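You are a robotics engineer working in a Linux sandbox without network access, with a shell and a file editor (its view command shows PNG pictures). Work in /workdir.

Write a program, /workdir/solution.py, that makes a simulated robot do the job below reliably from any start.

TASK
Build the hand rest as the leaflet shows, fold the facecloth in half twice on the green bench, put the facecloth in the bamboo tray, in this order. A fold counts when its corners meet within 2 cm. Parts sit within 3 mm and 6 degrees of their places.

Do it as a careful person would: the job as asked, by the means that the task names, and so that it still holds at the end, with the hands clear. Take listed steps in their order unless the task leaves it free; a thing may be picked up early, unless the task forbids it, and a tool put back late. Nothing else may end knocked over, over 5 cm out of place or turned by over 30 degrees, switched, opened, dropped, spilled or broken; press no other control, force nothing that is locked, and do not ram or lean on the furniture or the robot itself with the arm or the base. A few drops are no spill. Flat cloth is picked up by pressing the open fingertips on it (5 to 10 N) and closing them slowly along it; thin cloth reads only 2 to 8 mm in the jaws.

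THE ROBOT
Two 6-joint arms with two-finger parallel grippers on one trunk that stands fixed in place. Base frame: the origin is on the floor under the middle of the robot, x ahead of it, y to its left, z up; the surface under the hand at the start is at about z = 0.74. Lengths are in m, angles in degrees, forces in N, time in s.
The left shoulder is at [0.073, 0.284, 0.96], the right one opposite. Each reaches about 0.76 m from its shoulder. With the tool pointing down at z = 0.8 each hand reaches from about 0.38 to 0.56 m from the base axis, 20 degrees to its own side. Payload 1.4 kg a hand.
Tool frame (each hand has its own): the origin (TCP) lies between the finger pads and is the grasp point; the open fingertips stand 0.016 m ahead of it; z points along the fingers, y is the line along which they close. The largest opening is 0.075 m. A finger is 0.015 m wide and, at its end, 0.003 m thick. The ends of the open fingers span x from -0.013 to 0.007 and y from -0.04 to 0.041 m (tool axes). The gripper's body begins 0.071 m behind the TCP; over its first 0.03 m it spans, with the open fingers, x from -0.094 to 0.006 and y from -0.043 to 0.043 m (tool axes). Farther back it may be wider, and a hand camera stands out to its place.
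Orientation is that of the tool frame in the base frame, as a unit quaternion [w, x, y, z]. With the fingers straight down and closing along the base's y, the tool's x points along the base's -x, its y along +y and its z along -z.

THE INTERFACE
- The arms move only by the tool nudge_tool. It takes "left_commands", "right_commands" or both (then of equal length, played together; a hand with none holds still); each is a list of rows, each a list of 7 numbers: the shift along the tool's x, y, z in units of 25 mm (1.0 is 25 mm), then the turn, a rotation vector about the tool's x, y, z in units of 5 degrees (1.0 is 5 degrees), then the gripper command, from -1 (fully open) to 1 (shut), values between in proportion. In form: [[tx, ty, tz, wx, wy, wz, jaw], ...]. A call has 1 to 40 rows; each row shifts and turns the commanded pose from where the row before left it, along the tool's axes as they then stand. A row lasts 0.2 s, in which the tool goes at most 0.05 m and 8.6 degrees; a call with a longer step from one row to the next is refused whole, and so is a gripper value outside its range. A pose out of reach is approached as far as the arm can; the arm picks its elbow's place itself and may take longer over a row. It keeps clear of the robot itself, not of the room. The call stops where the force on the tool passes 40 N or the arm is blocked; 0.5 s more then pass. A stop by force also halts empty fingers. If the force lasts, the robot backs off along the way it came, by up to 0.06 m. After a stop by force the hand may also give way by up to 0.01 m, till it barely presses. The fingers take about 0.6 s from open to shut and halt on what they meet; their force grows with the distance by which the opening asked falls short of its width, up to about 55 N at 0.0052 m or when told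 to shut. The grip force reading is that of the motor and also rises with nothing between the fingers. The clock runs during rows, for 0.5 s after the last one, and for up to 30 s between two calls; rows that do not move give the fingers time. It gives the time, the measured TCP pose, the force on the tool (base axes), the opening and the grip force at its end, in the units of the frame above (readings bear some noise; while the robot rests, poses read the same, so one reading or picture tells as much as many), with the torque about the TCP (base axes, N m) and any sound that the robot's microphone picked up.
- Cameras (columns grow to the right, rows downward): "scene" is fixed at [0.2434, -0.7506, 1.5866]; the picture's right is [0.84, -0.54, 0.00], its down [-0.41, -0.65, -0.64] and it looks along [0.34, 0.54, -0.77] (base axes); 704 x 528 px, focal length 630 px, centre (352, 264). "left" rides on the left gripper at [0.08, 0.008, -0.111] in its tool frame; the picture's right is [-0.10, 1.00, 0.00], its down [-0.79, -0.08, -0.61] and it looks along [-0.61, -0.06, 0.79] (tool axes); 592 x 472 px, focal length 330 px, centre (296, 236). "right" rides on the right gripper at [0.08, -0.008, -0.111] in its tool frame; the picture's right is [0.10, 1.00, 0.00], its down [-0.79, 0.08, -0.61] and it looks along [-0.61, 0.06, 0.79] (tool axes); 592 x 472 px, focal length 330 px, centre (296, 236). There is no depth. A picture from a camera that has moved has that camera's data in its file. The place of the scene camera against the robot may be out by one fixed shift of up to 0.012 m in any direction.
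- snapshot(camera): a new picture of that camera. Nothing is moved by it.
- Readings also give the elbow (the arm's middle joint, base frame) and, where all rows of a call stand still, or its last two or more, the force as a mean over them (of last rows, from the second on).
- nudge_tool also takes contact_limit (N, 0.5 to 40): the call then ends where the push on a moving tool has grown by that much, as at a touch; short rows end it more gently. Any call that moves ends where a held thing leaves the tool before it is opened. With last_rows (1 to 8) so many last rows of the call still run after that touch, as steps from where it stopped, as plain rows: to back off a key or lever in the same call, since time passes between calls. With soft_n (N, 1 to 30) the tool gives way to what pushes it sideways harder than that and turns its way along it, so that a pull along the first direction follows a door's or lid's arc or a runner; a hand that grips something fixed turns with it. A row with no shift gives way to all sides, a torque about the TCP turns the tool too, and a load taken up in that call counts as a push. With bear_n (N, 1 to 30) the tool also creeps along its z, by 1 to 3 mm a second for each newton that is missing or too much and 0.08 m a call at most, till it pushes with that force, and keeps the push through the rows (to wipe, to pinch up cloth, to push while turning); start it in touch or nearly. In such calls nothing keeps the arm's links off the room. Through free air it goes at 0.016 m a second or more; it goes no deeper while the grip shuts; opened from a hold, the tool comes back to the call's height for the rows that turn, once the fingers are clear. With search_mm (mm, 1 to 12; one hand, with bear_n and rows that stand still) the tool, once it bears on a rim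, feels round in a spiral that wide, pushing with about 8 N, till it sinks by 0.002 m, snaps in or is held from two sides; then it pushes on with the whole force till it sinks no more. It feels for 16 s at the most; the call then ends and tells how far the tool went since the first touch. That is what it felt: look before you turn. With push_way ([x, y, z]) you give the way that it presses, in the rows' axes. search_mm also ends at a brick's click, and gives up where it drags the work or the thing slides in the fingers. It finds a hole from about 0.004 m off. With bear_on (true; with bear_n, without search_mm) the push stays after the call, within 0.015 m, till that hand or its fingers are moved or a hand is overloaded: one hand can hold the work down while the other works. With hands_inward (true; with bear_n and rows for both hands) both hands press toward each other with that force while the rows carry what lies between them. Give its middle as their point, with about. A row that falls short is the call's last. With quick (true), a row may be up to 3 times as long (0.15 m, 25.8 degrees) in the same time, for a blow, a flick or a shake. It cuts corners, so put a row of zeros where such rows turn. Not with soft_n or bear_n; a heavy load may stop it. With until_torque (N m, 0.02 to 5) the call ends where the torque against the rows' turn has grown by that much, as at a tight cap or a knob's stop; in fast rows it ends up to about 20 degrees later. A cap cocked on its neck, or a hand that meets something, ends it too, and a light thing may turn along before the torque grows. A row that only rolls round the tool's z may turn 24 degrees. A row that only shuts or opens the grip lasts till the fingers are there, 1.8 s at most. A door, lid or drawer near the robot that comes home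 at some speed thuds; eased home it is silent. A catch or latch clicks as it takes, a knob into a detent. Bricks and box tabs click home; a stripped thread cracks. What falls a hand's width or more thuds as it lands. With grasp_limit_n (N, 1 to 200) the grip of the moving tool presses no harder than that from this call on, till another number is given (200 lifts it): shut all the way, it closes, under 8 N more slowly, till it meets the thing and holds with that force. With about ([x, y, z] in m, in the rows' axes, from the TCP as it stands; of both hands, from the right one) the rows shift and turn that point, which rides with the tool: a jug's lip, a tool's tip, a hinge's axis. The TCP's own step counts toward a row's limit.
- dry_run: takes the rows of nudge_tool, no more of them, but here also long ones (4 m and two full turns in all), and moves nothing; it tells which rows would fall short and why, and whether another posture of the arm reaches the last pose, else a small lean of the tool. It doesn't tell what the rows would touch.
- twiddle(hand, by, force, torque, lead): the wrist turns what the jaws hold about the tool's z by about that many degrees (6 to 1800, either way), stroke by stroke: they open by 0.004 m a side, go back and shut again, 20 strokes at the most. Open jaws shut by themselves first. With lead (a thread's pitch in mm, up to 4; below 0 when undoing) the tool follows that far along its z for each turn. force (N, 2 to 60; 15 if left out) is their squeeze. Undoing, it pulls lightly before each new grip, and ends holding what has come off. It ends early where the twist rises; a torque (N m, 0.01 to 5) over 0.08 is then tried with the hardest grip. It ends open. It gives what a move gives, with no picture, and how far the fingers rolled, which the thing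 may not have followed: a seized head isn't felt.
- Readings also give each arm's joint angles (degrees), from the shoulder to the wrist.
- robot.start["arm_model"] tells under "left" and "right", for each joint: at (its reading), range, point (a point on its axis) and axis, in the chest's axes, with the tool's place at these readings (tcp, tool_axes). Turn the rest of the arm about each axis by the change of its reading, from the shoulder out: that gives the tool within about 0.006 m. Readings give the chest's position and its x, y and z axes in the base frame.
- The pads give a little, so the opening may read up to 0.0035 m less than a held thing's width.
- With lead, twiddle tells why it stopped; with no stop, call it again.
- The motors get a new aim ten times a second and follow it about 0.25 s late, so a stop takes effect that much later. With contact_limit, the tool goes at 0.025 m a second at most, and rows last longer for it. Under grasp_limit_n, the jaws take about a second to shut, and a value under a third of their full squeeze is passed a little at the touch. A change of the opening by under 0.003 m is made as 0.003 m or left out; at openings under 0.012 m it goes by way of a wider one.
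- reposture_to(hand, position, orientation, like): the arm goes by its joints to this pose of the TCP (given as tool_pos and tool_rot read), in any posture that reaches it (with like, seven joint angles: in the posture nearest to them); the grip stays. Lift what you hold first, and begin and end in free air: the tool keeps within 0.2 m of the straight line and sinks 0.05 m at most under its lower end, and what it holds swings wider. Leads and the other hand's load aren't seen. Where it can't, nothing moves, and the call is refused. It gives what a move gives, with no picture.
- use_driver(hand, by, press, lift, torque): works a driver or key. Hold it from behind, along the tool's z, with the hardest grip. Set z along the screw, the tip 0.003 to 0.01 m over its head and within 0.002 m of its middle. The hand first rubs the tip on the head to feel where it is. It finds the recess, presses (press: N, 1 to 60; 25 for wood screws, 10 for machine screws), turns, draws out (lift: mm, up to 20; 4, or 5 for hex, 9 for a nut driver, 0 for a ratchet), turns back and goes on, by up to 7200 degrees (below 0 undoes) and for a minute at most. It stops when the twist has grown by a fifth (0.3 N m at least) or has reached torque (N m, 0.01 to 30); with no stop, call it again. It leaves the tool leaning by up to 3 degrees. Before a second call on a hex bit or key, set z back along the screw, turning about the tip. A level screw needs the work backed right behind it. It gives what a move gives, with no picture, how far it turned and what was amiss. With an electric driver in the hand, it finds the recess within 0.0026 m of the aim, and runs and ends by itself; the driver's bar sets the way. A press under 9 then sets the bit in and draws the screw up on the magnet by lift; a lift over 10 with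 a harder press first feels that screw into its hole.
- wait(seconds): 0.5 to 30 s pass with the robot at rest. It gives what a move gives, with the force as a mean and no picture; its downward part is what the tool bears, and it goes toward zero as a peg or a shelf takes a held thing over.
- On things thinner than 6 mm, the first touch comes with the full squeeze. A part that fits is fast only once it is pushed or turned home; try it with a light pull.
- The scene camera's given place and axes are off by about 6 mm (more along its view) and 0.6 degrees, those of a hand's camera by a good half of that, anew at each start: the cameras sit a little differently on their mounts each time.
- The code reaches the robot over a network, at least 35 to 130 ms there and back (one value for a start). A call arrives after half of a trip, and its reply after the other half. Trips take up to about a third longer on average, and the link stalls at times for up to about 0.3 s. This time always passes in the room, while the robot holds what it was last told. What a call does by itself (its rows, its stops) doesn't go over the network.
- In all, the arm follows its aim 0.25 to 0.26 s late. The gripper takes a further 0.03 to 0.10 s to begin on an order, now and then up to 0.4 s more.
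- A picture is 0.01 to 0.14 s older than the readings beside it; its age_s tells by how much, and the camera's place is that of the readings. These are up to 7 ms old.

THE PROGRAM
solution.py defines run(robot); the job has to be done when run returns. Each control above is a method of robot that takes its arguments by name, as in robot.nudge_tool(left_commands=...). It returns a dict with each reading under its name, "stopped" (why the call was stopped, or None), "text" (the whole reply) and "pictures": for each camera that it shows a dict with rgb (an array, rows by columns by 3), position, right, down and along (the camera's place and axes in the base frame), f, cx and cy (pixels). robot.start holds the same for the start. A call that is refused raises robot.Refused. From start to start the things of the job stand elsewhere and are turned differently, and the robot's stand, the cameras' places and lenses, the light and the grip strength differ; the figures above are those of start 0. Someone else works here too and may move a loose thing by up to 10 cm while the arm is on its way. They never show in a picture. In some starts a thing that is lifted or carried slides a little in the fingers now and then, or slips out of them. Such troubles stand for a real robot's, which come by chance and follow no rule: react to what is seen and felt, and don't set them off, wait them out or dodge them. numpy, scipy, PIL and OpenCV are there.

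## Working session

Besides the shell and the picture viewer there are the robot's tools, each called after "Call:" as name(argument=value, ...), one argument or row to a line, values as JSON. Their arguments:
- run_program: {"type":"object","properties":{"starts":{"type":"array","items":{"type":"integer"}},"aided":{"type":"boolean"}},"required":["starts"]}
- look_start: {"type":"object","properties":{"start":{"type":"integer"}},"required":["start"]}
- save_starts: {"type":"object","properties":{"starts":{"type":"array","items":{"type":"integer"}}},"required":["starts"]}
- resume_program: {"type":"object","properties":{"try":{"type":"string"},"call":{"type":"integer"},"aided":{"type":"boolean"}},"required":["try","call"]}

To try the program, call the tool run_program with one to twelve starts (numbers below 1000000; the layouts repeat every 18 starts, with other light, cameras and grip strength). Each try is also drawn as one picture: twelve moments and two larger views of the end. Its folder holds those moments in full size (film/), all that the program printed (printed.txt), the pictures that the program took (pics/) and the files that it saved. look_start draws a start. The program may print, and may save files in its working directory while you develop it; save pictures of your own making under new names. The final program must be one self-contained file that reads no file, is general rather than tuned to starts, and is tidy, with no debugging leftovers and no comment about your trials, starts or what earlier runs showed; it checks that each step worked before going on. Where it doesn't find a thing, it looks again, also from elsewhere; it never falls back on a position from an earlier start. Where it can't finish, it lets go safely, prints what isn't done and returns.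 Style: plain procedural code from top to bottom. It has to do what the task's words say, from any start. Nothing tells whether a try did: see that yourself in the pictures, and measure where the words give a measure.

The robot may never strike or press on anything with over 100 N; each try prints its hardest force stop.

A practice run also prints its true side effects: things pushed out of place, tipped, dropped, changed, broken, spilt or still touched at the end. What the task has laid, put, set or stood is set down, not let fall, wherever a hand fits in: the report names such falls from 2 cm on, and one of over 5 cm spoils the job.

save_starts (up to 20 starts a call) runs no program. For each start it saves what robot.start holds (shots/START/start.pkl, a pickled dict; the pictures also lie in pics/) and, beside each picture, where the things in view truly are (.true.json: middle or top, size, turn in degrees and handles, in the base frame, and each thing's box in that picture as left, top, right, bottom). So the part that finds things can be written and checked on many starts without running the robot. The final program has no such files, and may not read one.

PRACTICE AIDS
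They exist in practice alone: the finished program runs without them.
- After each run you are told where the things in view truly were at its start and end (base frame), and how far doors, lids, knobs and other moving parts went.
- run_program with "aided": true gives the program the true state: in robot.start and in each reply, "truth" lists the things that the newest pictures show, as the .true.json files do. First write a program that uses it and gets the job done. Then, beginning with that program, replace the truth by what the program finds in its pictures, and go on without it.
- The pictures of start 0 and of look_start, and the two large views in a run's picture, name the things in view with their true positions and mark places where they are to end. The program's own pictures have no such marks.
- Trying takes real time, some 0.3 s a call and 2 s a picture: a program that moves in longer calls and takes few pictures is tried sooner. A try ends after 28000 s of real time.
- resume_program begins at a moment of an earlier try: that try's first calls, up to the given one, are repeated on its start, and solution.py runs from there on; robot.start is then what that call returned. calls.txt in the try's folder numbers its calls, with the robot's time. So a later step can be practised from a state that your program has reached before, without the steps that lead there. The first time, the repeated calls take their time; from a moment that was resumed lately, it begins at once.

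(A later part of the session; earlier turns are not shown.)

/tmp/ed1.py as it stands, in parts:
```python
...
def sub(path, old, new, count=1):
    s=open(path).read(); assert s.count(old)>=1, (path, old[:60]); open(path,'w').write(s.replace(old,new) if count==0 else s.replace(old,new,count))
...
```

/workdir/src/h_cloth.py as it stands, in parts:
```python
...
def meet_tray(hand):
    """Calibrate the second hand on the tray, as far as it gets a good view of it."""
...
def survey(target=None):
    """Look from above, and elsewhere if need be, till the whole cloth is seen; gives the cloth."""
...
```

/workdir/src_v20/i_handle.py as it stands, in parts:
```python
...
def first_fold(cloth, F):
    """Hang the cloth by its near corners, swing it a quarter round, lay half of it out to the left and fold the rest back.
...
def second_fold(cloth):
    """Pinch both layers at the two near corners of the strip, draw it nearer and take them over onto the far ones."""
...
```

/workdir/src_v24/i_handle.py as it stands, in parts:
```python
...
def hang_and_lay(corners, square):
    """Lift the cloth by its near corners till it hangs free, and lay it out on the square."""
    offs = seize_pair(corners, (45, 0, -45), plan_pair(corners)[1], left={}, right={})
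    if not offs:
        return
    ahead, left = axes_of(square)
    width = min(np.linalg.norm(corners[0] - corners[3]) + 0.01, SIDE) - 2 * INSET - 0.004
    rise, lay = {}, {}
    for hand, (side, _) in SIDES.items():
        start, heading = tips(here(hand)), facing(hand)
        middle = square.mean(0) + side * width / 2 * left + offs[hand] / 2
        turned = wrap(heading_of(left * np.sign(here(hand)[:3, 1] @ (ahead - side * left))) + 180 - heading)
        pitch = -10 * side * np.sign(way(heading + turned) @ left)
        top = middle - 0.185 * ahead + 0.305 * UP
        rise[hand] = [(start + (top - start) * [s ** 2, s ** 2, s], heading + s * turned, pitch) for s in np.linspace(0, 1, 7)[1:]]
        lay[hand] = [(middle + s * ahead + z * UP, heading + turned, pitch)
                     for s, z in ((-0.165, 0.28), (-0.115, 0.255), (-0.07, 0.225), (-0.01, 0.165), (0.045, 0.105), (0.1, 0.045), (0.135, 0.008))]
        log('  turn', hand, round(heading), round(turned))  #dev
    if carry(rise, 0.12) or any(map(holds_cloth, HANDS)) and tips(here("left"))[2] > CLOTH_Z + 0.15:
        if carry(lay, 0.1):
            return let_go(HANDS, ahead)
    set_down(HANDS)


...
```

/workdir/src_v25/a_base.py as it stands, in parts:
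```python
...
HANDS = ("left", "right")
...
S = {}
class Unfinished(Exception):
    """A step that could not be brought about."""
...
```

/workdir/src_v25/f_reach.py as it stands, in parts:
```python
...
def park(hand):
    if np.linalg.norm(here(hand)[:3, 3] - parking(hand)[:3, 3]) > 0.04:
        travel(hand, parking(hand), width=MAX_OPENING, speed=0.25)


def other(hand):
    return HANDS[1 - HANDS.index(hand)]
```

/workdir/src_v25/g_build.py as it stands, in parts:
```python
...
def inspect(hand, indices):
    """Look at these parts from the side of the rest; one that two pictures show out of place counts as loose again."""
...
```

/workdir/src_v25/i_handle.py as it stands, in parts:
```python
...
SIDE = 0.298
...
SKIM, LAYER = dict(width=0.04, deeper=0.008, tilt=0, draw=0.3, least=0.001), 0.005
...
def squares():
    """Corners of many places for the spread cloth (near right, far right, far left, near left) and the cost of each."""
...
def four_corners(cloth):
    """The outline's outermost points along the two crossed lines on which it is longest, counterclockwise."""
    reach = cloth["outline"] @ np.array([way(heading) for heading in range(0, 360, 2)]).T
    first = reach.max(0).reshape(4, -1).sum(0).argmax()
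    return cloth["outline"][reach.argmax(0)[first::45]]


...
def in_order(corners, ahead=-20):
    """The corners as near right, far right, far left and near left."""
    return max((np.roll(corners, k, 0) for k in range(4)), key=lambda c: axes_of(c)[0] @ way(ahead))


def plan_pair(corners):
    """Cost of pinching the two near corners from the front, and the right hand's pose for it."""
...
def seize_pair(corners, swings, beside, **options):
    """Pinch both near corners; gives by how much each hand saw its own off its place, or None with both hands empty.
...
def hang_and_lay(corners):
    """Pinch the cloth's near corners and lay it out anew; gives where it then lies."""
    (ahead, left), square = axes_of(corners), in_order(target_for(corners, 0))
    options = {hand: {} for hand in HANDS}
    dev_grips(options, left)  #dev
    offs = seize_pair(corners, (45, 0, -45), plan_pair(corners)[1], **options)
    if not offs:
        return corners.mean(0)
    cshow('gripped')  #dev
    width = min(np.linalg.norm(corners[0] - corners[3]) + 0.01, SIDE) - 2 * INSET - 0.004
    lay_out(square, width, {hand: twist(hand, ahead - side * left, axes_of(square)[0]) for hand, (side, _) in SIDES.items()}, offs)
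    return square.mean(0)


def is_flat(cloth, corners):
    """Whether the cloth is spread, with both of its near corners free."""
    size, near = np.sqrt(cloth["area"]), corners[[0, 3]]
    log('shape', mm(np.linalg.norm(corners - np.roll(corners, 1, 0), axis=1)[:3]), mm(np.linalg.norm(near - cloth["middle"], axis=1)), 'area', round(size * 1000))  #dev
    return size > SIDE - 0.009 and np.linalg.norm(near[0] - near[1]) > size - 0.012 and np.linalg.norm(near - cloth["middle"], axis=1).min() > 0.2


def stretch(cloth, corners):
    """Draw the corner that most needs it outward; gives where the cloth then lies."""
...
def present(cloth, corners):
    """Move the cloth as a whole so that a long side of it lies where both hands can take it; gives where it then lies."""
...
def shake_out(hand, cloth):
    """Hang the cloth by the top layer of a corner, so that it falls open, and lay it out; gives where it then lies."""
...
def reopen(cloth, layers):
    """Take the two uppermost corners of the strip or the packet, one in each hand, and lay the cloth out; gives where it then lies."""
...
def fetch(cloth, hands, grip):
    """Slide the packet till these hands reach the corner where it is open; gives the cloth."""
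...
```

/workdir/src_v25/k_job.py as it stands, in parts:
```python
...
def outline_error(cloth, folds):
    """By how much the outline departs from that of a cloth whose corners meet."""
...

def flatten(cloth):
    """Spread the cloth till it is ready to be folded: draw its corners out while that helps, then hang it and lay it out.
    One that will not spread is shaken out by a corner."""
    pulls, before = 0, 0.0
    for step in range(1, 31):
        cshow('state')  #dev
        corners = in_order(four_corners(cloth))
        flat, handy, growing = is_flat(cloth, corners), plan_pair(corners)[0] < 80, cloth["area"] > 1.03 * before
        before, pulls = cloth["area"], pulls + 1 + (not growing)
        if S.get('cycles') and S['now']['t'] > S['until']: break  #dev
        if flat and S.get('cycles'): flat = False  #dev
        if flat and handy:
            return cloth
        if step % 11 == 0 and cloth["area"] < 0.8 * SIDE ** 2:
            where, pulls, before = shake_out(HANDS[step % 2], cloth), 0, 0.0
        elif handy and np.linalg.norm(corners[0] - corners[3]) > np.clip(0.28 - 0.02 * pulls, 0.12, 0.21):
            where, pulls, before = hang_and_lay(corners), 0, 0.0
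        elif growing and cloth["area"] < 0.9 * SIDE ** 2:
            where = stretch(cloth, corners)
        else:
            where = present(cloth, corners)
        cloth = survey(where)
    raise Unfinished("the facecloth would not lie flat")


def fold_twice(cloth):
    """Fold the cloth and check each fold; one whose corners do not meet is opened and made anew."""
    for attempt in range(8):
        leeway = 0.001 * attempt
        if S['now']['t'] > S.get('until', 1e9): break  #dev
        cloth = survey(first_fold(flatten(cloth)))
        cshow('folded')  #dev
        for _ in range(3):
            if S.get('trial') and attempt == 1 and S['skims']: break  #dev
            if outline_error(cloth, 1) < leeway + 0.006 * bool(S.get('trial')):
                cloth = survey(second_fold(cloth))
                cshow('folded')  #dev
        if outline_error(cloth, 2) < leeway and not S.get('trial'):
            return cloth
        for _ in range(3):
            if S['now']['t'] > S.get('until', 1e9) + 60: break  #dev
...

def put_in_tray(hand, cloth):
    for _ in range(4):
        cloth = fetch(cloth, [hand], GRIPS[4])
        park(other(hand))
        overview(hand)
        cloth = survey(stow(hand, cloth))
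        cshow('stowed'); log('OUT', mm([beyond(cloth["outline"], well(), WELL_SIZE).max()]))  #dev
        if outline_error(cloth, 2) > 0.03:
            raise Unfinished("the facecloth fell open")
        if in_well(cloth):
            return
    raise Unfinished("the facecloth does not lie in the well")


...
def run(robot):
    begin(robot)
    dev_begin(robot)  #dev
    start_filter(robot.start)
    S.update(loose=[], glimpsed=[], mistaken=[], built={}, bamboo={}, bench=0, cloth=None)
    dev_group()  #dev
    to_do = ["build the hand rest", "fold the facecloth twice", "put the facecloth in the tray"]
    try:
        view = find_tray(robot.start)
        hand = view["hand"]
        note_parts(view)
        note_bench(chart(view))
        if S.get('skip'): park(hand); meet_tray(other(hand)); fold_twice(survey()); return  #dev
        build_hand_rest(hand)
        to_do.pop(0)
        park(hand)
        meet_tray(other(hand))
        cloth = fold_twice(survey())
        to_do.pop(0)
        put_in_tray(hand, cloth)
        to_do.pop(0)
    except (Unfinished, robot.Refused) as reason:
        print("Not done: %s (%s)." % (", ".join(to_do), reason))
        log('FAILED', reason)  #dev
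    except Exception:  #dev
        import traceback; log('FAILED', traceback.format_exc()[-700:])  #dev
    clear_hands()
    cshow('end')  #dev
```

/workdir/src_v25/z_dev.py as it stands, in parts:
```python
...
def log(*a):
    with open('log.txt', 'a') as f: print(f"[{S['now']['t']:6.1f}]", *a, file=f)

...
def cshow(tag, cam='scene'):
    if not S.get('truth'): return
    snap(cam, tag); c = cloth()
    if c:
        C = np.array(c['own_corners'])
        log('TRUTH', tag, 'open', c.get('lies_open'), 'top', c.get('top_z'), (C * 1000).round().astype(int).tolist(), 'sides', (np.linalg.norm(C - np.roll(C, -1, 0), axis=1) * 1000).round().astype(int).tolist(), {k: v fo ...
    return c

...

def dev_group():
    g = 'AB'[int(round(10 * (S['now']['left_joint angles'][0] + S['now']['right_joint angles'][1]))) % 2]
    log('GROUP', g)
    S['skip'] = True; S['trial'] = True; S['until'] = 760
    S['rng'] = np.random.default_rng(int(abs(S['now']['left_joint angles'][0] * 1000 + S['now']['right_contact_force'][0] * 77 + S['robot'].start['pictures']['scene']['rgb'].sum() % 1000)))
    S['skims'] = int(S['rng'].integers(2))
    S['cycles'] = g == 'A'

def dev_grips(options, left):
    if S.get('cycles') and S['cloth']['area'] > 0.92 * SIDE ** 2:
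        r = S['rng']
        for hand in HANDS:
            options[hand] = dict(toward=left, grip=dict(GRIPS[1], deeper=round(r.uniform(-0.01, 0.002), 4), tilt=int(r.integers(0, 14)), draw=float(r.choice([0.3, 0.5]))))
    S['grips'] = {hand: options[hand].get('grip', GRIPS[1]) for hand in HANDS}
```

```bash
cd /workdir && cat > /tmp/e.py <<'E'
exec(open('/tmp/ed1.py').read())
f='/workdir/src/k_job.py'
s=open(f).read()
a=s.index("def flatten"); b=s.index("def put_in_tray")
s=s[:a]+'''def flatten(cloth):
    """Spread the cloth till it is ready to be folded: draw its corners out while that helps, then hang it and lay it out.
    One that will not spread is shaken out by a corner."""
    pulls, before = 0, 0.0
    for step in range(1, 31):
        cshow('state')  #dev
        corners = in_order(four_corners(cloth))
        flat, handy, growing = is_flat(cloth, corners), plan_pair(corners)[0] < 80, cloth["area"] > 1.03 * before
        before, pulls = cloth["area"], pulls + 1 + (not growing)
        if S['now']['t'] > S.get('until', 1e9) + 100: break  #dev
        if flat and handy:
            return cloth
        if step > 2 and squares()[1].min() > 700:
            raise Unfinished("the bench has no free place that both hands reach")
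        if step % 11 == 0 and cloth["area"] < 0.8 * SIDE ** 2:
            where, pulls, before = shake_out(HANDS[step % 2], cloth), 0, 0.0
        elif handy and np.linalg.norm(corners[0] - corners[3]) > np.clip(0.28 - 0.02 * pulls, 0.12, 0.21):
            where, pulls, before = hang_and_lay(corners), 0, 0.0
        elif growing and cloth["area"] < 0.9 * SIDE ** 2:
            where = stretch(cloth, corners)
        else:
            where = present(cloth, corners)
        cloth = survey(where)
    raise Unfinished("the facecloth would not lie flat")


def unfold(cloth):
    """Open a cloth that lies as a packet or as a strip."""
    for _ in range(3):
        if cloth["area"] < 0.38 * SIDE ** 2:
            cloth = survey(reopen(fetch(cloth, HANDS, dict(SKIM, above=4 * LAYER)), 4))
        elif outline_error(cloth, 1) < 0.03:
            cloth = survey(reopen(cloth, 2))
        else:
            break
        cshow('undone')  #dev
    return cloth


def fold_twice(cloth):
    """Fold the cloth and check each fold; one whose corners do not meet is opened and made anew."""
    for attempt in range(7):
        leeway = 0.001 * attempt
        if S['now']['t'] > S.get('until', 1e9): break  #dev
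        cloth = survey(first_fold(flatten(unfold(cloth) if attempt else cloth)))
        cshow('folded')  #dev
        for _ in range(3):
            if outline_error(cloth, 1) < leeway:
                cloth = survey(second_fold(cloth))
                cshow('folded')  #dev
        if outline_error(cloth, 2) < leeway:
            return cloth
    raise Unfinished("the folds did not come out right")


'''+s[b:]
s=s.replace("""        put_in_tray(hand, cloth)
        to_do.pop(0)
""","""        put_in_tray(hand, cloth)
        to_do.pop(0)
        log('RECHECK'); park(other(hand)); inspect(hand, [3, 4]); log('STANDS', sorted(S['built']))  #dev
""")
s=s.replace("        if S.get('skip'): park(hand); meet_tray(other(hand)); fold_twice(survey()); return  #dev\n","")
open(f,'w').write(s)
f='/workdir/src/i_handle.py'
sub(f,"""    options = {hand: {} for hand in HANDS}
    dev_grips(options, left)  #dev
    offs = seize_pair(corners, (45, 0, -45), plan_pair(corners)[1], **options)""","""    offs = seize_pair(corners, (45, 0, -45), plan_pair(corners)[1], left={}, right={})""")
f='/workdir/src/z_dev.py'
s=open(f).read(); s=s[:s.index("def dev_group")]+"def dev_group():\n    S['until'] = 1350\n"; open(f,'w').write(s)
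E
python3 /tmp/e.py && ./build.sh exp/none.py; cat exp/m8.py; cat exp/k58.py
```

```text
# one line per step of the cloth work
import re,glob,sys
for d in sorted(sum([glob.glob(f'/workdir/runs/{r}_start*') for r in sys.argv[1].split(',')],[])):
    if len(sys.argv)>2 and d.split('start')[-1] not in sys.argv[2].split(','): continue
    out=[]; act=''
    for l in open(d+'/log.txt'):
        m=re.match(r'\[ *([\d.]+)\] +(\S+) ?(.*)',l)
        if not m: continue
        t,k,rest=float(m[1]),m[2],m[3]
        if k=='pull': act='p'
        elif k=='shove': act+='s'
        elif k=='REOPEN': act+='R'+rest
        elif k=='SHAKE': act+='K'
        elif k=='turn': act=act if act[-1:] in ('H',')') and act else act+'H'
        elif k=='strip': act='F1'
        elif k=='drag': act='F2'
        elif k=='PEEL': w=rest.split(); act+='(%s%.1f)'%('' if w[3]=='True' else '!',1000*float(w[4]))
        elif k in('hanging','turned'): act+='>%.1f)'%(1000*float(rest))
        elif k=='cut': act+='*'
        elif k=='FAILED': out.append('X '+rest[:14])
        elif k=='TRUTH' and rest.split()[0] in('state','folded','undone','stowed','end'):
            o=rest.split()[2]; s=sorted(eval(re.search(r'sides (\[.*?\])',rest)[1]))
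            if act or not out: out.append('%s%s%s'%(act+':' if act else '','%d'%(100*float(o)) if o!='None' else '?','[%d,%d]'%((s[0],s[1]) if act.startswith('F1') else (s[2],s[3])) if act[:1]=='F' else '')+('@%d'%t if act[:1] in'FKT' or 'R' in act else ''))
            act=''
    print(d.split('start')[-1],' '.join(out))
# state after fold 1 and after fold 2, in the strip's axes
import re,glob,sys,numpy as np
for d in sorted(sum([glob.glob(f'/workdir/runs/{r}_start*') for r in sys.argv[1].split(',')],[])):
    try: L=open(d+'/log.txt').read().splitlines()
    except: continue
    T=[(l.split()[l.split().index('TRUTH')+1],float(re.search(r'open ([\d.]+)',l).group(1)),np.array(eval(re.search(r'\[\[.*?\]\]',l).group(0)),float)) for l in L if 'TRUTH' in l and 'open None' not in l]
    F=[t for t in T if t[0] in('folded','stowed')]
    for k in range(len(F)-1):
        a,b=F[k],F[k+1]
        if 0.44<a[1]<0.62 and b[1]<0.4 and b[0]=='folded':
            C=a[2]; o=np.argsort(-C[:,0]); o=np.r_[o[:2][np.argsort(C[o[:2],2])],o[2:][np.argsort(C[o[2:],2])]]
            if (o[0]-o[2])%2==0: o[[0,1]]=o[[1,0]]
            u=(C[o[0]]-C[o[2]])[:2]; u/=np.linalg.norm(u); R=np.array([u,[-u[1],u[0]]])
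            f=lambda E,i,j:'%3d,%3d'%tuple(R@(E[o[i]]-E[o[j]])[:2])
            E=b[2]
            sd=lambda E:max(np.linalg.norm((E-np.roll(E,1,0))[:,:2],axis=1)); al=lambda E:np.linalg.norm(E[:,None,:2]-E[:,:2],axis=2).max()
            st=[t for t in F[k+2:] if t[0]=='stowed'][-1:]
            print(d.split('/')[-1].replace('_start',' ').ljust(8),'fold1 F',f(C,1,0),'N',f(C,3,2),'| fold2 d',f(E,1,0),'inner-Ftop',f(E,3,1),'outer-Flow',f(E,2,0),'inner-outer',f(E,3,2),'sides %d all %d'%(sd(E),al(E)),*['| stowed %d %d'%(sd(t[2]),al(t[2])) for t in st])
```

Call:
run_program(
  starts=[126,127,128,130,131,133,135,136,137,138,141,143],
  aided=true,
)

```text
start 126: the program ran to its end; ended at 1496 s after 806 calls; force stops 1, the hardest at 40 N; side effects: none; picture: runs/040_start126/film.png
truly, at the start (base frame, m): walnut bridge middle [0.447, -0.419, 0.756], turned 155.0 degrees; brass leg middle [0.553, -0.314, 0.782], turned -26.0 degrees; brass leg middle [0.473, -0.275, 0.782], turned -26.0 degrees; wrist cushion middle [0.532, -0.375, 0.759], turned 152.0 degrees; wrist cushion middle [0.429, -0.325, 0.759], turned 156.0 degrees; facecloth middle [0.479, 0.193, 0.755], its own corners [[0.428, 0.248, 0.743], [0.363, 0.136, 0.752], [0.596, 0.139, 0.743], [0.561, 0.338, 0.746]], 48% lying open; green bench top [0.578, -0.053, 0.74], turned -90.0 degrees; bamboo tray top [0.471, -0.369, 0.747], turned 154.0 degrees; bamboo tray middle [0.458, -0.396, 0.751], turned 154.0 degrees
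truly, at the end (base frame, m): walnut bridge middle [0.408, -0.497, 0.816], turned 154.0 degrees; brass leg middle [0.346, -0.466, 0.782], turned -104.0 degrees; brass leg middle [0.471, -0.528, 0.782], turned 29.0 degrees; wrist cushion middle [0.361, -0.475, 0.832], turned 154.0 degrees; wrist cushion middle [0.454, -0.519, 0.832], turned 154.0 degrees; facecloth middle [0.519, 0.066, 0.753], its own corners [[0.586, 0.008, 0.765], [0.577, 0.0, 0.743], [0.589, 0.005, 0.748], [0.6, 0.001, 0.757]], 28% lying open; green bench top [0.578, -0.053, 0.74], turned -90.0 degrees; bamboo tray top [0.471, -0.37, 0.747], turned 154.0 degrees; bamboo tray middle [0.458, -0.397, 0.751], turned 154.0 degrees
Not done: fold the facecloth twice, put the facecloth in the tray (the folds did not come out right).

start 127: the program ran to its end; ended at 1406 s after 763 calls; force stops 1, the hardest at 40 N; side effects: none; picture: runs/040_start127/film.png
truly, at the start (base frame, m): walnut bridge middle [0.42, -0.159, 0.756], turned 22.0 degrees; brass leg middle [0.424, -0.308, 0.782], turned -159.0 degrees; brass leg middle [0.508, -0.276, 0.782], turned -159.0 degrees; wrist cushion middle [0.394, -0.251, 0.759], turned 19.0 degrees; wrist cushion middle [0.501, -0.21, 0.759], turned 23.0 degrees; facecloth middle [0.492, 0.268, 0.756], its own corners [[0.464, 0.291, 0.743], [0.378, 0.243, 0.75], [0.595, 0.234, 0.743], [0.546, 0.402, 0.745]], 43% lying open; green bench top [0.527, 0.047, 0.74], turned -90.0 degrees; bamboo tray top [0.44, -0.211, 0.747], turned 21.0 degrees; bamboo tray middle [0.429, -0.182, 0.751], turned 21.0 degrees
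truly, at the end (base frame, m): walnut bridge middle [0.389, -0.078, 0.816], turned 21.0 degrees; brass leg middle [0.323, -0.103, 0.782], turned 127.0 degrees; brass leg middle [0.454, -0.053, 0.782], turned 173.0 degrees; wrist cushion middle [0.341, -0.096, 0.832], turned 21.0 degrees; wrist cushion middle [0.436, -0.06, 0.832], turned 21.0 degrees; facecloth middle [0.45, 0.267, 0.752], its own corners [[0.492, 0.196, 0.743], [0.523, 0.197, 0.761], [0.529, 0.198, 0.747], [0.505, 0.202, 0.744]], 29% lying open; green bench top [0.527, 0.047, 0.74], turned -90.0 degrees; bamboo tray top [0.44, -0.211, 0.747], turned 21.0 degrees; bamboo tray middle [0.429, -0.182, 0.751], turned 21.0 degrees
Not done: fold the facecloth twice, put the facecloth in the tray (the folds did not come out right).

start 128: the program ran to its end; ended at 1460 s after 784 calls; force stops 0; side effects: none; picture: runs/040_start128/film.png
truly, at the start (base frame, m): walnut bridge middle [0.461, -0.262, 0.756], turned 87.0 degrees; brass leg middle [0.598, -0.322, 0.782], turned -94.0 degrees; brass leg middle [0.605, -0.232, 0.782], turned -94.0 degrees; wrist cushion middle [0.534, -0.324, 0.759], turned 84.0 degrees; wrist cushion middle [0.542, -0.211, 0.759], turned 88.0 degrees; facecloth middle [0.556, 0.329, 0.754], its own corners [[0.496, 0.405, 0.743], [0.434, 0.289, 0.753], [0.672, 0.252, 0.743], [0.67, 0.454, 0.746]], 51% lying open; green bench top [0.627, 0.097, 0.74], turned -90.0 degrees; bamboo tray top [0.517, -0.266, 0.747], turned 86.0 degrees; bamboo tray middle [0.486, -0.264, 0.751], turned 86.0 degrees
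truly, at the end (base frame, m): walnut bridge middle [0.376, -0.256, 0.816], turned 86.0 degrees; brass leg middle [0.37, -0.326, 0.782], turned -109.0 degrees; brass leg middle [0.38, -0.186, 0.782], turned -78.0 degrees; wrist cushion middle [0.372, -0.307, 0.832], turned -94.0 degrees; wrist cushion middle [0.378, -0.206, 0.832], turned -94.0 degrees; facecloth middle [0.484, 0.176, 0.745], its own corners [[0.665, 0.146, 0.743], [0.523, 0.279, 0.743], [0.29, 0.193, 0.746], [0.496, -0.018, 0.746]], 77% lying open; green bench top [0.627, 0.097, 0.74], turned -90.0 degrees; bamboo tray top [0.517, -0.266, 0.747], turned 86.0 degrees; bamboo tray middle [0.486, -0.264, 0.751], turned 86.0 degrees
Not done: fold the facecloth twice, put the facecloth in the tray (the facecloth would not lie flat).

start 130: the program ran to its end; ended at 1027 s after 616 calls; force stops 0; side effects: none; picture: runs/040_start130/film.png
truly, at the start (base frame, m): walnut bridge middle [0.353, -0.201, 0.756], turned 8.0 degrees; brass leg middle [0.321, -0.347, 0.782], turned -173.0 degrees; brass leg middle [0.41, -0.337, 0.782], turned -173.0 degrees; wrist cushion middle [0.306, -0.285, 0.759], turned 5.0 degrees; wrist cushion middle [0.419, -0.271, 0.759], turned 9.0 degrees; facecloth middle [0.444, 0.223, 0.755], its own corners [[0.404, 0.282, 0.743], [0.324, 0.183, 0.752], [0.549, 0.159, 0.743], [0.55, 0.353, 0.746]], 48% lying open; green bench top [0.527, 0.047, 0.74], turned -90.0 degrees; bamboo tray top [0.36, -0.257, 0.747], turned 7.0 degrees; bamboo tray middle [0.356, -0.226, 0.751], turned 7.0 degrees; hand rest leaflet middle [0.729, -0.116, 0.873], turned -84.0 degrees
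truly, at the end (base frame, m): walnut bridge middle [0.342, -0.116, 0.816], turned 7.0 degrees; brass leg middle [0.273, -0.124, 0.782], turned -129.0 degrees; brass leg middle [0.412, -0.108, 0.782], turned 110.0 degrees; wrist cushion middle [0.291, -0.122, 0.832], turned 7.0 degrees; wrist cushion middle [0.392, -0.11, 0.832], turned 7.0 degrees; facecloth middle [0.338, -0.24, 0.759], its own corners [[0.309, -0.338, 0.758], [0.295, -0.335, 0.75], [0.277, -0.293, 0.75], [0.291, -0.333, 0.77]], 28% lying open; green bench top [0.527, 0.047, 0.74], turned -90.0 degrees; bamboo tray top [0.36, -0.257, 0.747], turned 7.0 degrees; bamboo tray middle [0.356, -0.226, 0.751], turned 7.0 degrees
truly, parts that move: light switch rocker turns from -7 (shut) to 7 (open) degrees: 7 at the start, 7 to 7 on the way, 7 at the end

start 131: the program ran to its end; ended at 1491 s after 780 calls; force stops 1, the hardest at 40 N; side effects: none; picture: runs/040_start131/film.png
truly, at the start (base frame, m): walnut bridge middle [0.429, -0.225, 0.756], turned -25.0 degrees; brass leg middle [0.322, -0.329, 0.782], turned 154.0 degrees; brass leg middle [0.403, -0.369, 0.782], turned 154.0 degrees; wrist cushion middle [0.344, -0.269, 0.759], turned -28.0 degrees; wrist cushion middle [0.446, -0.319, 0.759], turned -24.0 degrees; facecloth middle [0.455, 0.301, 0.755], its own corners [[0.412, 0.362, 0.743], [0.335, 0.263, 0.753], [0.56, 0.239, 0.743], [0.562, 0.43, 0.746]], 49% lying open; green bench top [0.577, 0.097, 0.74], turned -90.0 degrees; bamboo tray top [0.404, -0.275, 0.747], turned -26.0 degrees; bamboo tray middle [0.417, -0.247, 0.751], turned -26.0 degrees
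truly, at the end (base frame, m): walnut bridge middle [0.467, -0.147, 0.816], turned -26.0 degrees; brass leg middle [0.529, -0.178, 0.782], turned 168.0 degrees; wrist cushion middle [0.513, -0.169, 0.832], turned -26.0 degrees; facecloth middle [0.47, 0.129, 0.748], its own corners [[0.353, 0.279, 0.744], [0.329, 0.061, 0.748], [0.537, -0.033, 0.748], [0.644, 0.222, 0.743]], 76% lying open; green bench top [0.577, 0.097, 0.74], turned -90.0 degrees; bamboo tray top [0.404, -0.275, 0.747], turned -26.0 degrees; bamboo tray middle [0.418, -0.247, 0.751], turned -26.0 degrees
Not done: fold the facecloth twice, put the facecloth in the tray (the facecloth would not lie flat).

start 133: the program ran to its end; ended at 658 s after 390 calls; force stops 0; side effects: none; picture: runs/040_start133/film.png
truly, at the start (base frame, m): walnut bridge middle [0.403, -0.263, 0.756], turned -132.0 degrees; brass leg middle [0.334, -0.13, 0.782], turned 47.0 degrees; brass leg middle [0.273, -0.196, 0.782], turned 47.0 degrees; wrist cushion middle [0.386, -0.169, 0.759], turned -135.0 degrees; wrist cushion middle [0.308, -0.252, 0.759], turned -131.0 degrees; facecloth middle [0.491, 0.147, 0.755], its own corners [[0.393, 0.202, 0.743], [0.39, 0.068, 0.754], [0.618, 0.127, 0.743], [0.521, 0.304, 0.745]], 50% lying open; green bench top [0.528, -0.053, 0.74], turned -90.0 degrees; bamboo tray top [0.362, -0.225, 0.747], turned -133.0 degrees; bamboo tray middle [0.384, -0.246, 0.751], turned -133.0 degrees; hand rest leaflet middle [0.725, -0.24, 0.873], turned -88.0 degrees
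truly, at the end (base frame, m): walnut bridge middle [0.465, -0.322, 0.816], turned -133.0 degrees; brass leg middle [0.417, -0.373, 0.782], turned 82.0 degrees; brass leg middle [0.513, -0.271, 0.782], turned 49.0 degrees; wrist cushion middle [0.429, -0.359, 0.832], turned -133.0 degrees; wrist cushion middle [0.5, -0.286, 0.832], turned -133.0 degrees; facecloth middle [0.348, -0.258, 0.766], its own corners [[0.463, -0.229, 0.77], [0.327, -0.231, 0.75], [0.451, -0.239, 0.755], [0.455, -0.228, 0.757]], 24% lying open; green bench top [0.528, -0.053, 0.74], turned -90.0 degrees; bamboo tray top [0.362, -0.225, 0.747], turned -133.0 degrees; bamboo tray middle [0.384, -0.246, 0.751], turned -133.0 degrees
Not done: put the facecloth in the tray (the facecloth fell open).

start 135: the program ran to its end; ended at 1311 s after 759 calls; force stops 1, the hardest at 40 N; side effects: none; picture: runs/040_start135/film.png
truly, at the start (base frame, m): walnut bridge middle [0.426, -0.334, 0.756], turned -162.0 degrees; brass leg middle [0.431, -0.185, 0.782], turned 17.0 degrees; brass leg middle [0.345, -0.212, 0.782], turned 17.0 degrees; wrist cushion middle [0.457, -0.244, 0.759], turned -165.0 degrees; wrist cushion middle [0.348, -0.278, 0.759], turned -161.0 degrees; facecloth middle [0.443, 0.22, 0.755], its own corners [[0.371, 0.255, 0.743], [0.347, 0.139, 0.753], [0.578, 0.213, 0.743], [0.466, 0.386, 0.745]], 47% lying open; green bench top [0.528, -0.003, 0.74], turned -90.0 degrees; bamboo tray top [0.409, -0.281, 0.747], turned -163.0 degrees; bamboo tray middle [0.418, -0.31, 0.751], turned -163.0 degrees
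truly, at the end (base frame, m): walnut bridge middle [0.451, -0.417, 0.816], turned -162.0 degrees; brass leg middle [0.384, -0.437, 0.782], turned 32.0 degrees; wrist cushion middle [0.402, -0.432, 0.832], turned -162.0 degrees; wrist cushion middle [0.499, -0.402, 0.832], turned -163.0 degrees; facecloth middle [0.387, -0.299, 0.764], its own corners [[0.485, -0.308, 0.771], [0.47, -0.321, 0.75], [0.482, -0.309, 0.751], [0.489, -0.301, 0.762]], 25% lying open; green bench top [0.528, -0.003, 0.74], turned -90.0 degrees; bamboo tray top [0.409, -0.281, 0.747], turned -163.0 degrees; bamboo tray middle [0.418, -0.31, 0.751], turned -163.0 degrees

start 136: the program ran to its end; ended at 1467 s after 862 calls; force stops 1, the hardest at 40 N; side effects: none; picture: runs/040_start136/film.png
truly, at the start (base frame, m): walnut bridge middle [0.435, -0.245, 0.756], turned 166.0 degrees; brass leg middle [0.521, -0.122, 0.782], turned -15.0 degrees; brass leg middle [0.434, -0.098, 0.782], turned -15.0 degrees; wrist cushion middle [0.511, -0.186, 0.759], turned 163.0 degrees; wrist cushion middle [0.401, -0.156, 0.759], turned 167.0 degrees; facecloth middle [0.57, 0.23, 0.756], its own corners [[0.535, 0.302, 0.743], [0.443, 0.211, 0.754], [0.668, 0.152, 0.743], [0.678, 0.354, 0.745]], 48% lying open; green bench top [0.627, -0.003, 0.74], turned -90.0 degrees; bamboo tray top [0.45, -0.191, 0.747], turned 165.0 degrees; bamboo tray middle [0.442, -0.221, 0.751], turned 165.0 degrees
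truly, at the end (base frame, m): walnut bridge middle [0.412, -0.328, 0.816], turned 165.0 degrees; brass leg middle [0.345, -0.31, 0.782], turned -93.0 degrees; brass leg middle [0.48, -0.347, 0.782], turned 27.0 degrees; wrist cushion middle [0.362, -0.315, 0.832], turned 165.0 degrees; wrist cushion middle [0.46, -0.342, 0.832], turned 165.0 degrees; facecloth middle [0.42, -0.175, 0.767], its own corners [[0.496, -0.264, 0.755], [0.497, -0.254, 0.758], [0.496, -0.267, 0.765], [0.376, -0.194, 0.75]], 26% lying open; green bench top [0.627, -0.003, 0.74], turned -90.0 degrees; bamboo tray top [0.45, -0.191, 0.747], turned 165.0 degrees; bamboo tray middle [0.442, -0.221, 0.751], turned 165.0 degrees
Not done: put the facecloth in the tray (the facecloth fell open).

start 137: the program ran to its end; ended at 1488 s after 798 calls; force stops 0; side effects: none; picture: runs/040_start137/film.png
truly, at the start (base frame, m): walnut bridge middle [0.304, -0.243, 0.756], turned 69.0 degrees; brass leg middle [0.417, -0.342, 0.782], turned -112.0 degrees; brass leg middle [0.45, -0.258, 0.782], turned -112.0 degrees; wrist cushion middle [0.355, -0.325, 0.759], turned 66.0 degrees; wrist cushion middle [0.397, -0.219, 0.759], turned 70.0 degrees; facecloth middle [0.372, 0.307, 0.755], its own corners [[0.302, 0.332, 0.743], [0.298, 0.205, 0.752], [0.494, 0.32, 0.743], [0.371, 0.47, 0.746]], 48% lying open; green bench top [0.477, 0.147, 0.74], turned -90.0 degrees; bamboo tray top [0.356, -0.264, 0.747], turned 68.0 degrees; bamboo tray middle [0.327, -0.253, 0.751], turned 68.0 degrees; hand rest leaflet middle [0.689, 0.003, 0.873], turned -95.0 degrees
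truly, at the end (base frame, m): walnut bridge middle [0.223, -0.213, 0.816], turned 68.0 degrees; brass leg middle [0.249, -0.147, 0.782], turned -114.0 degrees; wrist cushion middle [0.204, -0.26, 0.832], turned 69.0 degrees; wrist cushion middle [0.243, -0.166, 0.832], turned 68.0 degrees; facecloth middle [0.457, 0.298, 0.745], its own corners [[0.636, 0.222, 0.743], [0.582, 0.306, 0.749], [0.286, 0.309, 0.745], [0.35, 0.153, 0.755]], 74% lying open; green bench top [0.477, 0.147, 0.74], turned -90.0 degrees; bamboo tray top [0.356, -0.264, 0.747], turned 68.0 degrees; bamboo tray middle [0.327, -0.253, 0.751], turned 68.0 degrees
Not done: fold the facecloth twice, put the facecloth in the tray (the folds did not come out right).

start 138: the program ran to its end; ended at 1464 s after 838 calls; force stops 1, the hardest at 40 N; side effects: none; picture: runs/040_start138/film.png
truly, at the start (base frame, m): walnut bridge middle [0.535, -0.262, 0.756], turned 1.0 degrees; brass leg middle [0.486, -0.403, 0.782], turned -180.0 degrees; brass leg middle [0.576, -0.403, 0.782], turned -180.0 degrees; wrist cushion middle [0.478, -0.339, 0.759], turned -2.0 degrees; wrist cushion middle [0.592, -0.339, 0.759], turned 2.0 degrees; facecloth middle [0.592, 0.169, 0.756], its own corners [[0.55, 0.234, 0.743], [0.471, 0.131, 0.751], [0.702, 0.104, 0.743], [0.695, 0.296, 0.746]], 48% lying open; green bench top [0.627, -0.003, 0.74], turned -90.0 degrees; bamboo tray top [0.535, -0.318, 0.747], turned 0.0 degrees; bamboo tray middle [0.535, -0.287, 0.751], turned 0.0 degrees
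truly, at the end (base frame, m): walnut bridge middle [0.534, -0.176, 0.816], turned 0.0 degrees; brass leg middle [0.464, -0.177, 0.782], turned 94.0 degrees; brass leg middle [0.604, -0.176, 0.782], turned 153.0 degrees; wrist cushion middle [0.483, -0.176, 0.832], turned 1.0 degrees; wrist cushion middle [0.585, -0.176, 0.832], turned 1.0 degrees; facecloth middle [0.484, 0.093, 0.747], its own corners [[0.587, 0.153, 0.743], [0.342, 0.126, 0.749], [0.331, -0.031, 0.747], [0.625, -0.033, 0.743]], 78% lying open; green bench top [0.627, -0.003, 0.74], turned -90.0 degrees; bamboo tray top [0.535, -0.318, 0.747], turned 0.0 degrees; bamboo tray middle [0.535, -0.287, 0.751], turned 0.0 degrees
Not done: fold the facecloth twice, put the facecloth in the tray (the facecloth would not lie flat).

start 141: the program ran to its end; ended at 1680 s after 937 calls; force stops 0; side effects: none; picture: runs/040_start141/film.png
truly, at the start (base frame, m): walnut bridge middle [0.342, -0.322, 0.756], turned -151.0 degrees; brass leg middle [0.321, -0.174, 0.782], turned 28.0 degrees; brass leg middle [0.241, -0.216, 0.782], turned 28.0 degrees; wrist cushion middle [0.357, -0.228, 0.759], turned -154.0 degrees; wrist cushion middle [0.256, -0.281, 0.759], turned -150.0 degrees; facecloth middle [0.472, 0.19, 0.756], its own corners [[0.416, 0.235, 0.743], [0.364, 0.121, 0.757], [0.588, 0.156, 0.743], [0.527, 0.345, 0.746]], 46% lying open; green bench top [0.478, -0.003, 0.74], turned -90.0 degrees; bamboo tray top [0.316, -0.273, 0.747], turned -152.0 degrees; bamboo tray middle [0.33, -0.3, 0.751], turned -152.0 degrees; hand rest leaflet middle [0.669, -0.083, 0.873], turned -91.0 degrees
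truly, at the end (base frame, m): walnut bridge middle [0.381, -0.399, 0.816], turned -152.0 degrees; brass leg middle [0.32, -0.431, 0.782], turned 62.0 degrees; wrist cushion middle [0.426, -0.375, 0.832], turned -152.0 degrees; wrist cushion middle [0.335, -0.422, 0.832], turned -152.0 degrees; facecloth middle [0.271, -0.252, 0.766], its own corners [[0.29, -0.249, 0.75], [0.395, -0.31, 0.75], [0.394, -0.291, 0.75], [0.3, -0.231, 0.75]], 29% lying open; bamboo tray top [0.316, -0.273, 0.747], turned -152.0 degrees; bamboo tray middle [0.33, -0.3, 0.751], turned -152.0 degrees
Not done: put the facecloth in the tray (the facecloth fell open).

start 143: the program ran to its end; ended at 297 s after 176 calls; force stops 0; side effects: none; picture: runs/040_start143/film.png
truly, at the start (base frame, m): walnut bridge middle [0.53, 0.116, 0.756], turned -45.0 degrees; brass leg middle [0.394, 0.054, 0.782], turned 134.0 degrees; brass leg middle [0.457, -0.011, 0.782], turned 134.0 degrees; wrist cushion middle [0.435, 0.103, 0.759], turned -48.0 degrees; wrist cushion middle [0.515, 0.022, 0.759], turned -44.0 degrees; facecloth middle [0.235, 0.62, 0.755], its own corners [[0.165, 0.575, 0.743], [0.246, 0.496, 0.753], [0.314, 0.724, 0.743], [0.114, 0.746, 0.745]], 50% lying open; green bench top [0.375, 0.512, 0.74], turned -45.0 degrees; bamboo tray top [0.49, 0.077, 0.747], turned -46.0 degrees; hand rest leaflet middle [0.592, 0.516, 0.873], turned -63.0 degrees; bamboo tray middle [0.512, 0.098, 0.751], turned -46.0 degrees
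truly, at the end (base frame, m): walnut bridge middle [0.593, 0.175, 0.816], turned -46.0 degrees; brass leg middle [0.544, 0.226, 0.782], turned 46.0 degrees; brass leg middle [0.641, 0.125, 0.782], turned 140.0 degrees; wrist cushion middle [0.557, 0.212, 0.832], turned -46.0 degrees; wrist cushion middle [0.629, 0.139, 0.832], turned -46.0 degrees; facecloth middle [0.335, 0.397, 0.752], its own corners [[0.283, 0.33, 0.743], [0.384, 0.28, 0.743], [0.332, 0.542, 0.743], [0.202, 0.485, 0.748]], 47% lying open; green bench top [0.375, 0.512, 0.74], turned -45.0 degrees; bamboo tray top [0.49, 0.077, 0.747], turned -46.0 degrees; hand rest leaflet middle [0.592, 0.516, 0.873], turned -63.0 degrees
Not done: fold the facecloth twice, put the facecloth in the tray (the bench has no free place that both hands reach).
```

```bash
cd /workdir && python3 exp/m8.py 040; python3 exp/k58.py 040
```

```text
126 48@241 p:60 p:71 p:78 H:99 F1:53[19,19]@464 F2:28[19,29]@534 sR4(3.7)(3.7):100@641 F1:52[15,16]@711 F2:28[21,27]@778 sR4(3.7)(4.8):64@882 p:62 H:50 H:46 p:50 p:51 s:48 H:60 p:85 p:93 H:98 F1:52[14,18]@1417 F2:28[18,25]@1488 X the folds did 
127 43@175 p:59 p:67 H:61 H*:97 F1:53[15,24]@445 F2:27[16,16]@510 sR4(1.9)(6.1)**:54@606 p:59 H:48 p:49 H:44 p:51 H:56 p:72 p:79 p:80 s*:78 K*(!74.9)*:78@1037 p:79 s:73 s:69 s:77 p:78 H*:100 F1:53[18,21]@1319 F2:28[25,36]@1400 X the folds did 
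128 *:51 p:63 p:65 p:65 s:64 H:98 H:100 F1:53[24,25]@514 F2:28[19,20]@601 sR4(2.6)(5.8):56@701 p:60 p:60 s:60 H:51 p:51 s:52 H:82 H:100 F1:52[18,21]@1122 R2(2.3)(!75.1):53@1196 R2(2.0)*(!40.3):62@1298 p:64 H:77 p:77 s:77 X the facecloth 
130 48@172 p:64 p:69 p:71 H:80 H:100 F1*:53[11,16]@457 R2(4.0)(2.4)*:100@535 F1:52[12,20]@611 F2:27[21,22]@676 sR4(4.4)(3.1):100@812 F1:53[10,16]@881 F2:27[19,31]@949 s:28
131 49@221 p:62 p:67 H:75 H:98 H:99 F1:100[289,291]@532 F1*:53[18,20]@607 F2:28[14,20]@686 p:27 s:28 p:28 p:28 s:28 s:28 s:28 s:28 s:28 s:30 K(2.6)*:30@961 p:30 s:30 s:31 s:31 s:32 s:33 p:33 s:35 p:34 s:35 K(2.9):28@1231 p:34 p:39 p:40 s:40 H:71 p:73 H:76 X the facecloth 
133 50@174 p:51 p:51 s:57 H:99 F1:52[18,32]@380 R2(2.6)(2.9):98@457 F1:53[14,20]@525 F2:26[16,23]@607 X the facecloth 
135 47@177 p:61 H:72 p:75 H:77 H:81 H:84 H:94 H:100 F1:53[15,19]@719 F2:28[17,22]@802 sR4(6.2)(2.6):50@918 p:61 p:71 H:94 H:100 F1:53[10,13]@1173 F2:28[16,25]@1239 s:25
136 48@178 p:68 p:67 p:72 p:69 H:76 H:99 F1*:53[17,20]@502 F2:28[15,24]@602 sR4(6.5)(2.4):56@699 H*:66 p:85 H:100 F1:52[18,20]@923 R2(2.0)(2.7):100@1003 F1:53[12,17]@1070 F2:28[23,27]@1138 sR4(4.1)(3.7):100@1265 F1:52[24,26]@1333 F2:28[23,24]@1414 X the facecloth 
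137 48@172 p:56 p*:68 p*:61 s:64 H:82 H:100 F1*:53[13,19]@488 F2*:28[22,29]@562 sR4(3.0)(2.7):100@657 F1*:70[82,158]@725 p:70 H:71 p:70 s:68 s:69 s:70 H:100 F1:53[12,26]@1057 R2(2.4)(!75.0):42@1110 p:52 p:52 s:53 s:51 s:52 s:52 H:54 H:100 F1:74[100,169]@1481 X the folds did 
138 *:48 p:62 p:71 H:79 H:100 F1*:53[24,31]@483 R2(2.5)(!75.0):53@551 p:53 s:53 H:43 H:48 H:94 H:100 F1*:53[17,20]@954 F2:27[21,31]@1037 sR4(4.6)(2.3):100@1140 F1*:50[24,24]@1214 F2:28[14,21]@1317 R4(4.2)(2.5):44@1397 H:78 X the facecloth 
141 46@164 p:74 p:76 H:71 H:100 F1:53[9,19]@431 F2:30[42,55]@511 sR4(4.0)(3.3):50@630 p:72 H:100 F1:53[17,19]@794 R2(2.3)(!74.9):53@843 R2(4.3)(!74.9):36@908 ssR4(4.6)(!74.9):40@1016 H:37 p:37 p:38 p:38 H:40 H:51 H:70 H:100 F1:52[11,14]@1519 F2:28[30,32]@1586 s***:28 X the facecloth 
143 50@224 p:47 X the bench has 
040 126  fold1 F  17,  5 N  17, -2 | fold2 d  16,  5 inner-Ftop  -4,-12 outer-Flow   3, -9 inner-outer   9,  2 sides 17 all 20
040 126  fold1 F   9,  3 N  10,  3 | fold2 d   9,  1 inner-Ftop  10, 12 outer-Flow   4,  8 inner-outer  14,  5 sides 16 all 24
040 126  fold1 F  13,  3 N  14,  2 | fold2 d  12,  5 inner-Ftop  11, -4 outer-Flow   9,  8 inner-outer  14, -7 sides 15 all 23
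040 127  fold1 F  13,  3 N  23,  1 | fold2 d  11,  2 inner-Ftop   0, 14 outer-Flow   2,  2 inner-outer   8, 13 sides 16 all 19
040 127  fold1 F  14,  6 N  19,  4 | fold2 d  13,  4 inner-Ftop  23, -5 outer-Flow  30, -1 inner-outer   6,  0 sides 31 all 37
040 128  fold1 F  21,  3 N  23, -4 | fold2 d  18,  3 inner-Ftop   2,  6 outer-Flow   6,  1 inner-outer  14,  8 sides 18 all 23
040 130  fold1 F  10,  0 N  12, -3 | fold2 d   9,  0 inner-Ftop  15,  7 outer-Flow   7,  4 inner-outer  18,  2 sides 18 all 26 | stowed 45 55
040 130  fold1 F   8, -1 N  14,  0 | fold2 d  10,  1 inner-Ftop   4, 13 outer-Flow   0, 11 inner-outer  14,  3 sides 15 all 21 | stowed 45 55
040 131  fold1 F   7,  3 N  18, -3 | fold2 d  10,  6 inner-Ftop   0,  3 outer-Flow  -1,  4 inner-outer  11,  5 sides 12 all 13
040 133  fold1 F  13,  3 N  17, -2 | fold2 d  14,  3 inner-Ftop   0, -1 outer-Flow   6, -1 inner-outer   7,  2 sides 15 all 15 | stowed 136 136
040 135  fold1 F  13,  3 N  16, -2 | fold2 d  11,  3 inner-Ftop   3, 11 outer-Flow   6,  8 inner-outer   9,  6 sides 12 all 21 | stowed 19 27
040 135  fold1 F   9,  0 N  11, -4 | fold2 d   8,  2 inner-Ftop   2,  6 outer-Flow   1, 10 inner-outer   8, -1 sides 11 all 14 | stowed 19 27
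040 136  fold1 F  14,  3 N  18, -5 | fold2 d  13,  4 inner-Ftop   9,  2 outer-Flow  13,  8 inner-outer  10, -1 sides 16 all 24 | stowed 140 140
040 136  fold1 F  13,  0 N  11,  0 | fold2 d   9,  4 inner-Ftop  20,  9 outer-Flow  22,  6 inner-outer   8,  7 sides 23 all 33 | stowed 140 140
040 136  fold1 F  22,  5 N  24, -7 | fold2 d  22,  5 inner-Ftop  -4, 13 outer-Flow  13,  8 inner-outer   4, 11 sides 23 all 26 | stowed 140 140
040 137  fold1 F  11,  2 N  18,  1 | fold2 d   8,  0 inner-Ftop   4, 20 outer-Flow   3, 22 inner-outer   9, -2 sides 23 all 24
040 138  fold1 F   7,  6 N  14, 12 | fold2 d  10,  5 inner-Ftop  16, 13 outer-Flow  22, 10 inner-outer   4,  9 sides 24 all 33
040 138  fold1 F  18, -2 N  23, -7 | fold2 d  10, -3 inner-Ftop  11,  5 outer-Flow  12,  5 inner-outer   9, -3 sides 13 all 22
040 141  fold1 F   2,  5 N  12, 12 | fold2 d   4,  6 inner-Ftop  45, 29 outer-Flow  33, 23 inner-outer  17, 12 sides 54 all 62 | stowed 121 123
040 141  fold1 F   6, -2 N  12, -4 | fold2 d   6,  0 inner-Ftop  29, 11 outer-Flow  24, 10 inner-outer  11,  0 sides 31 all 37 | stowed 121 123
```

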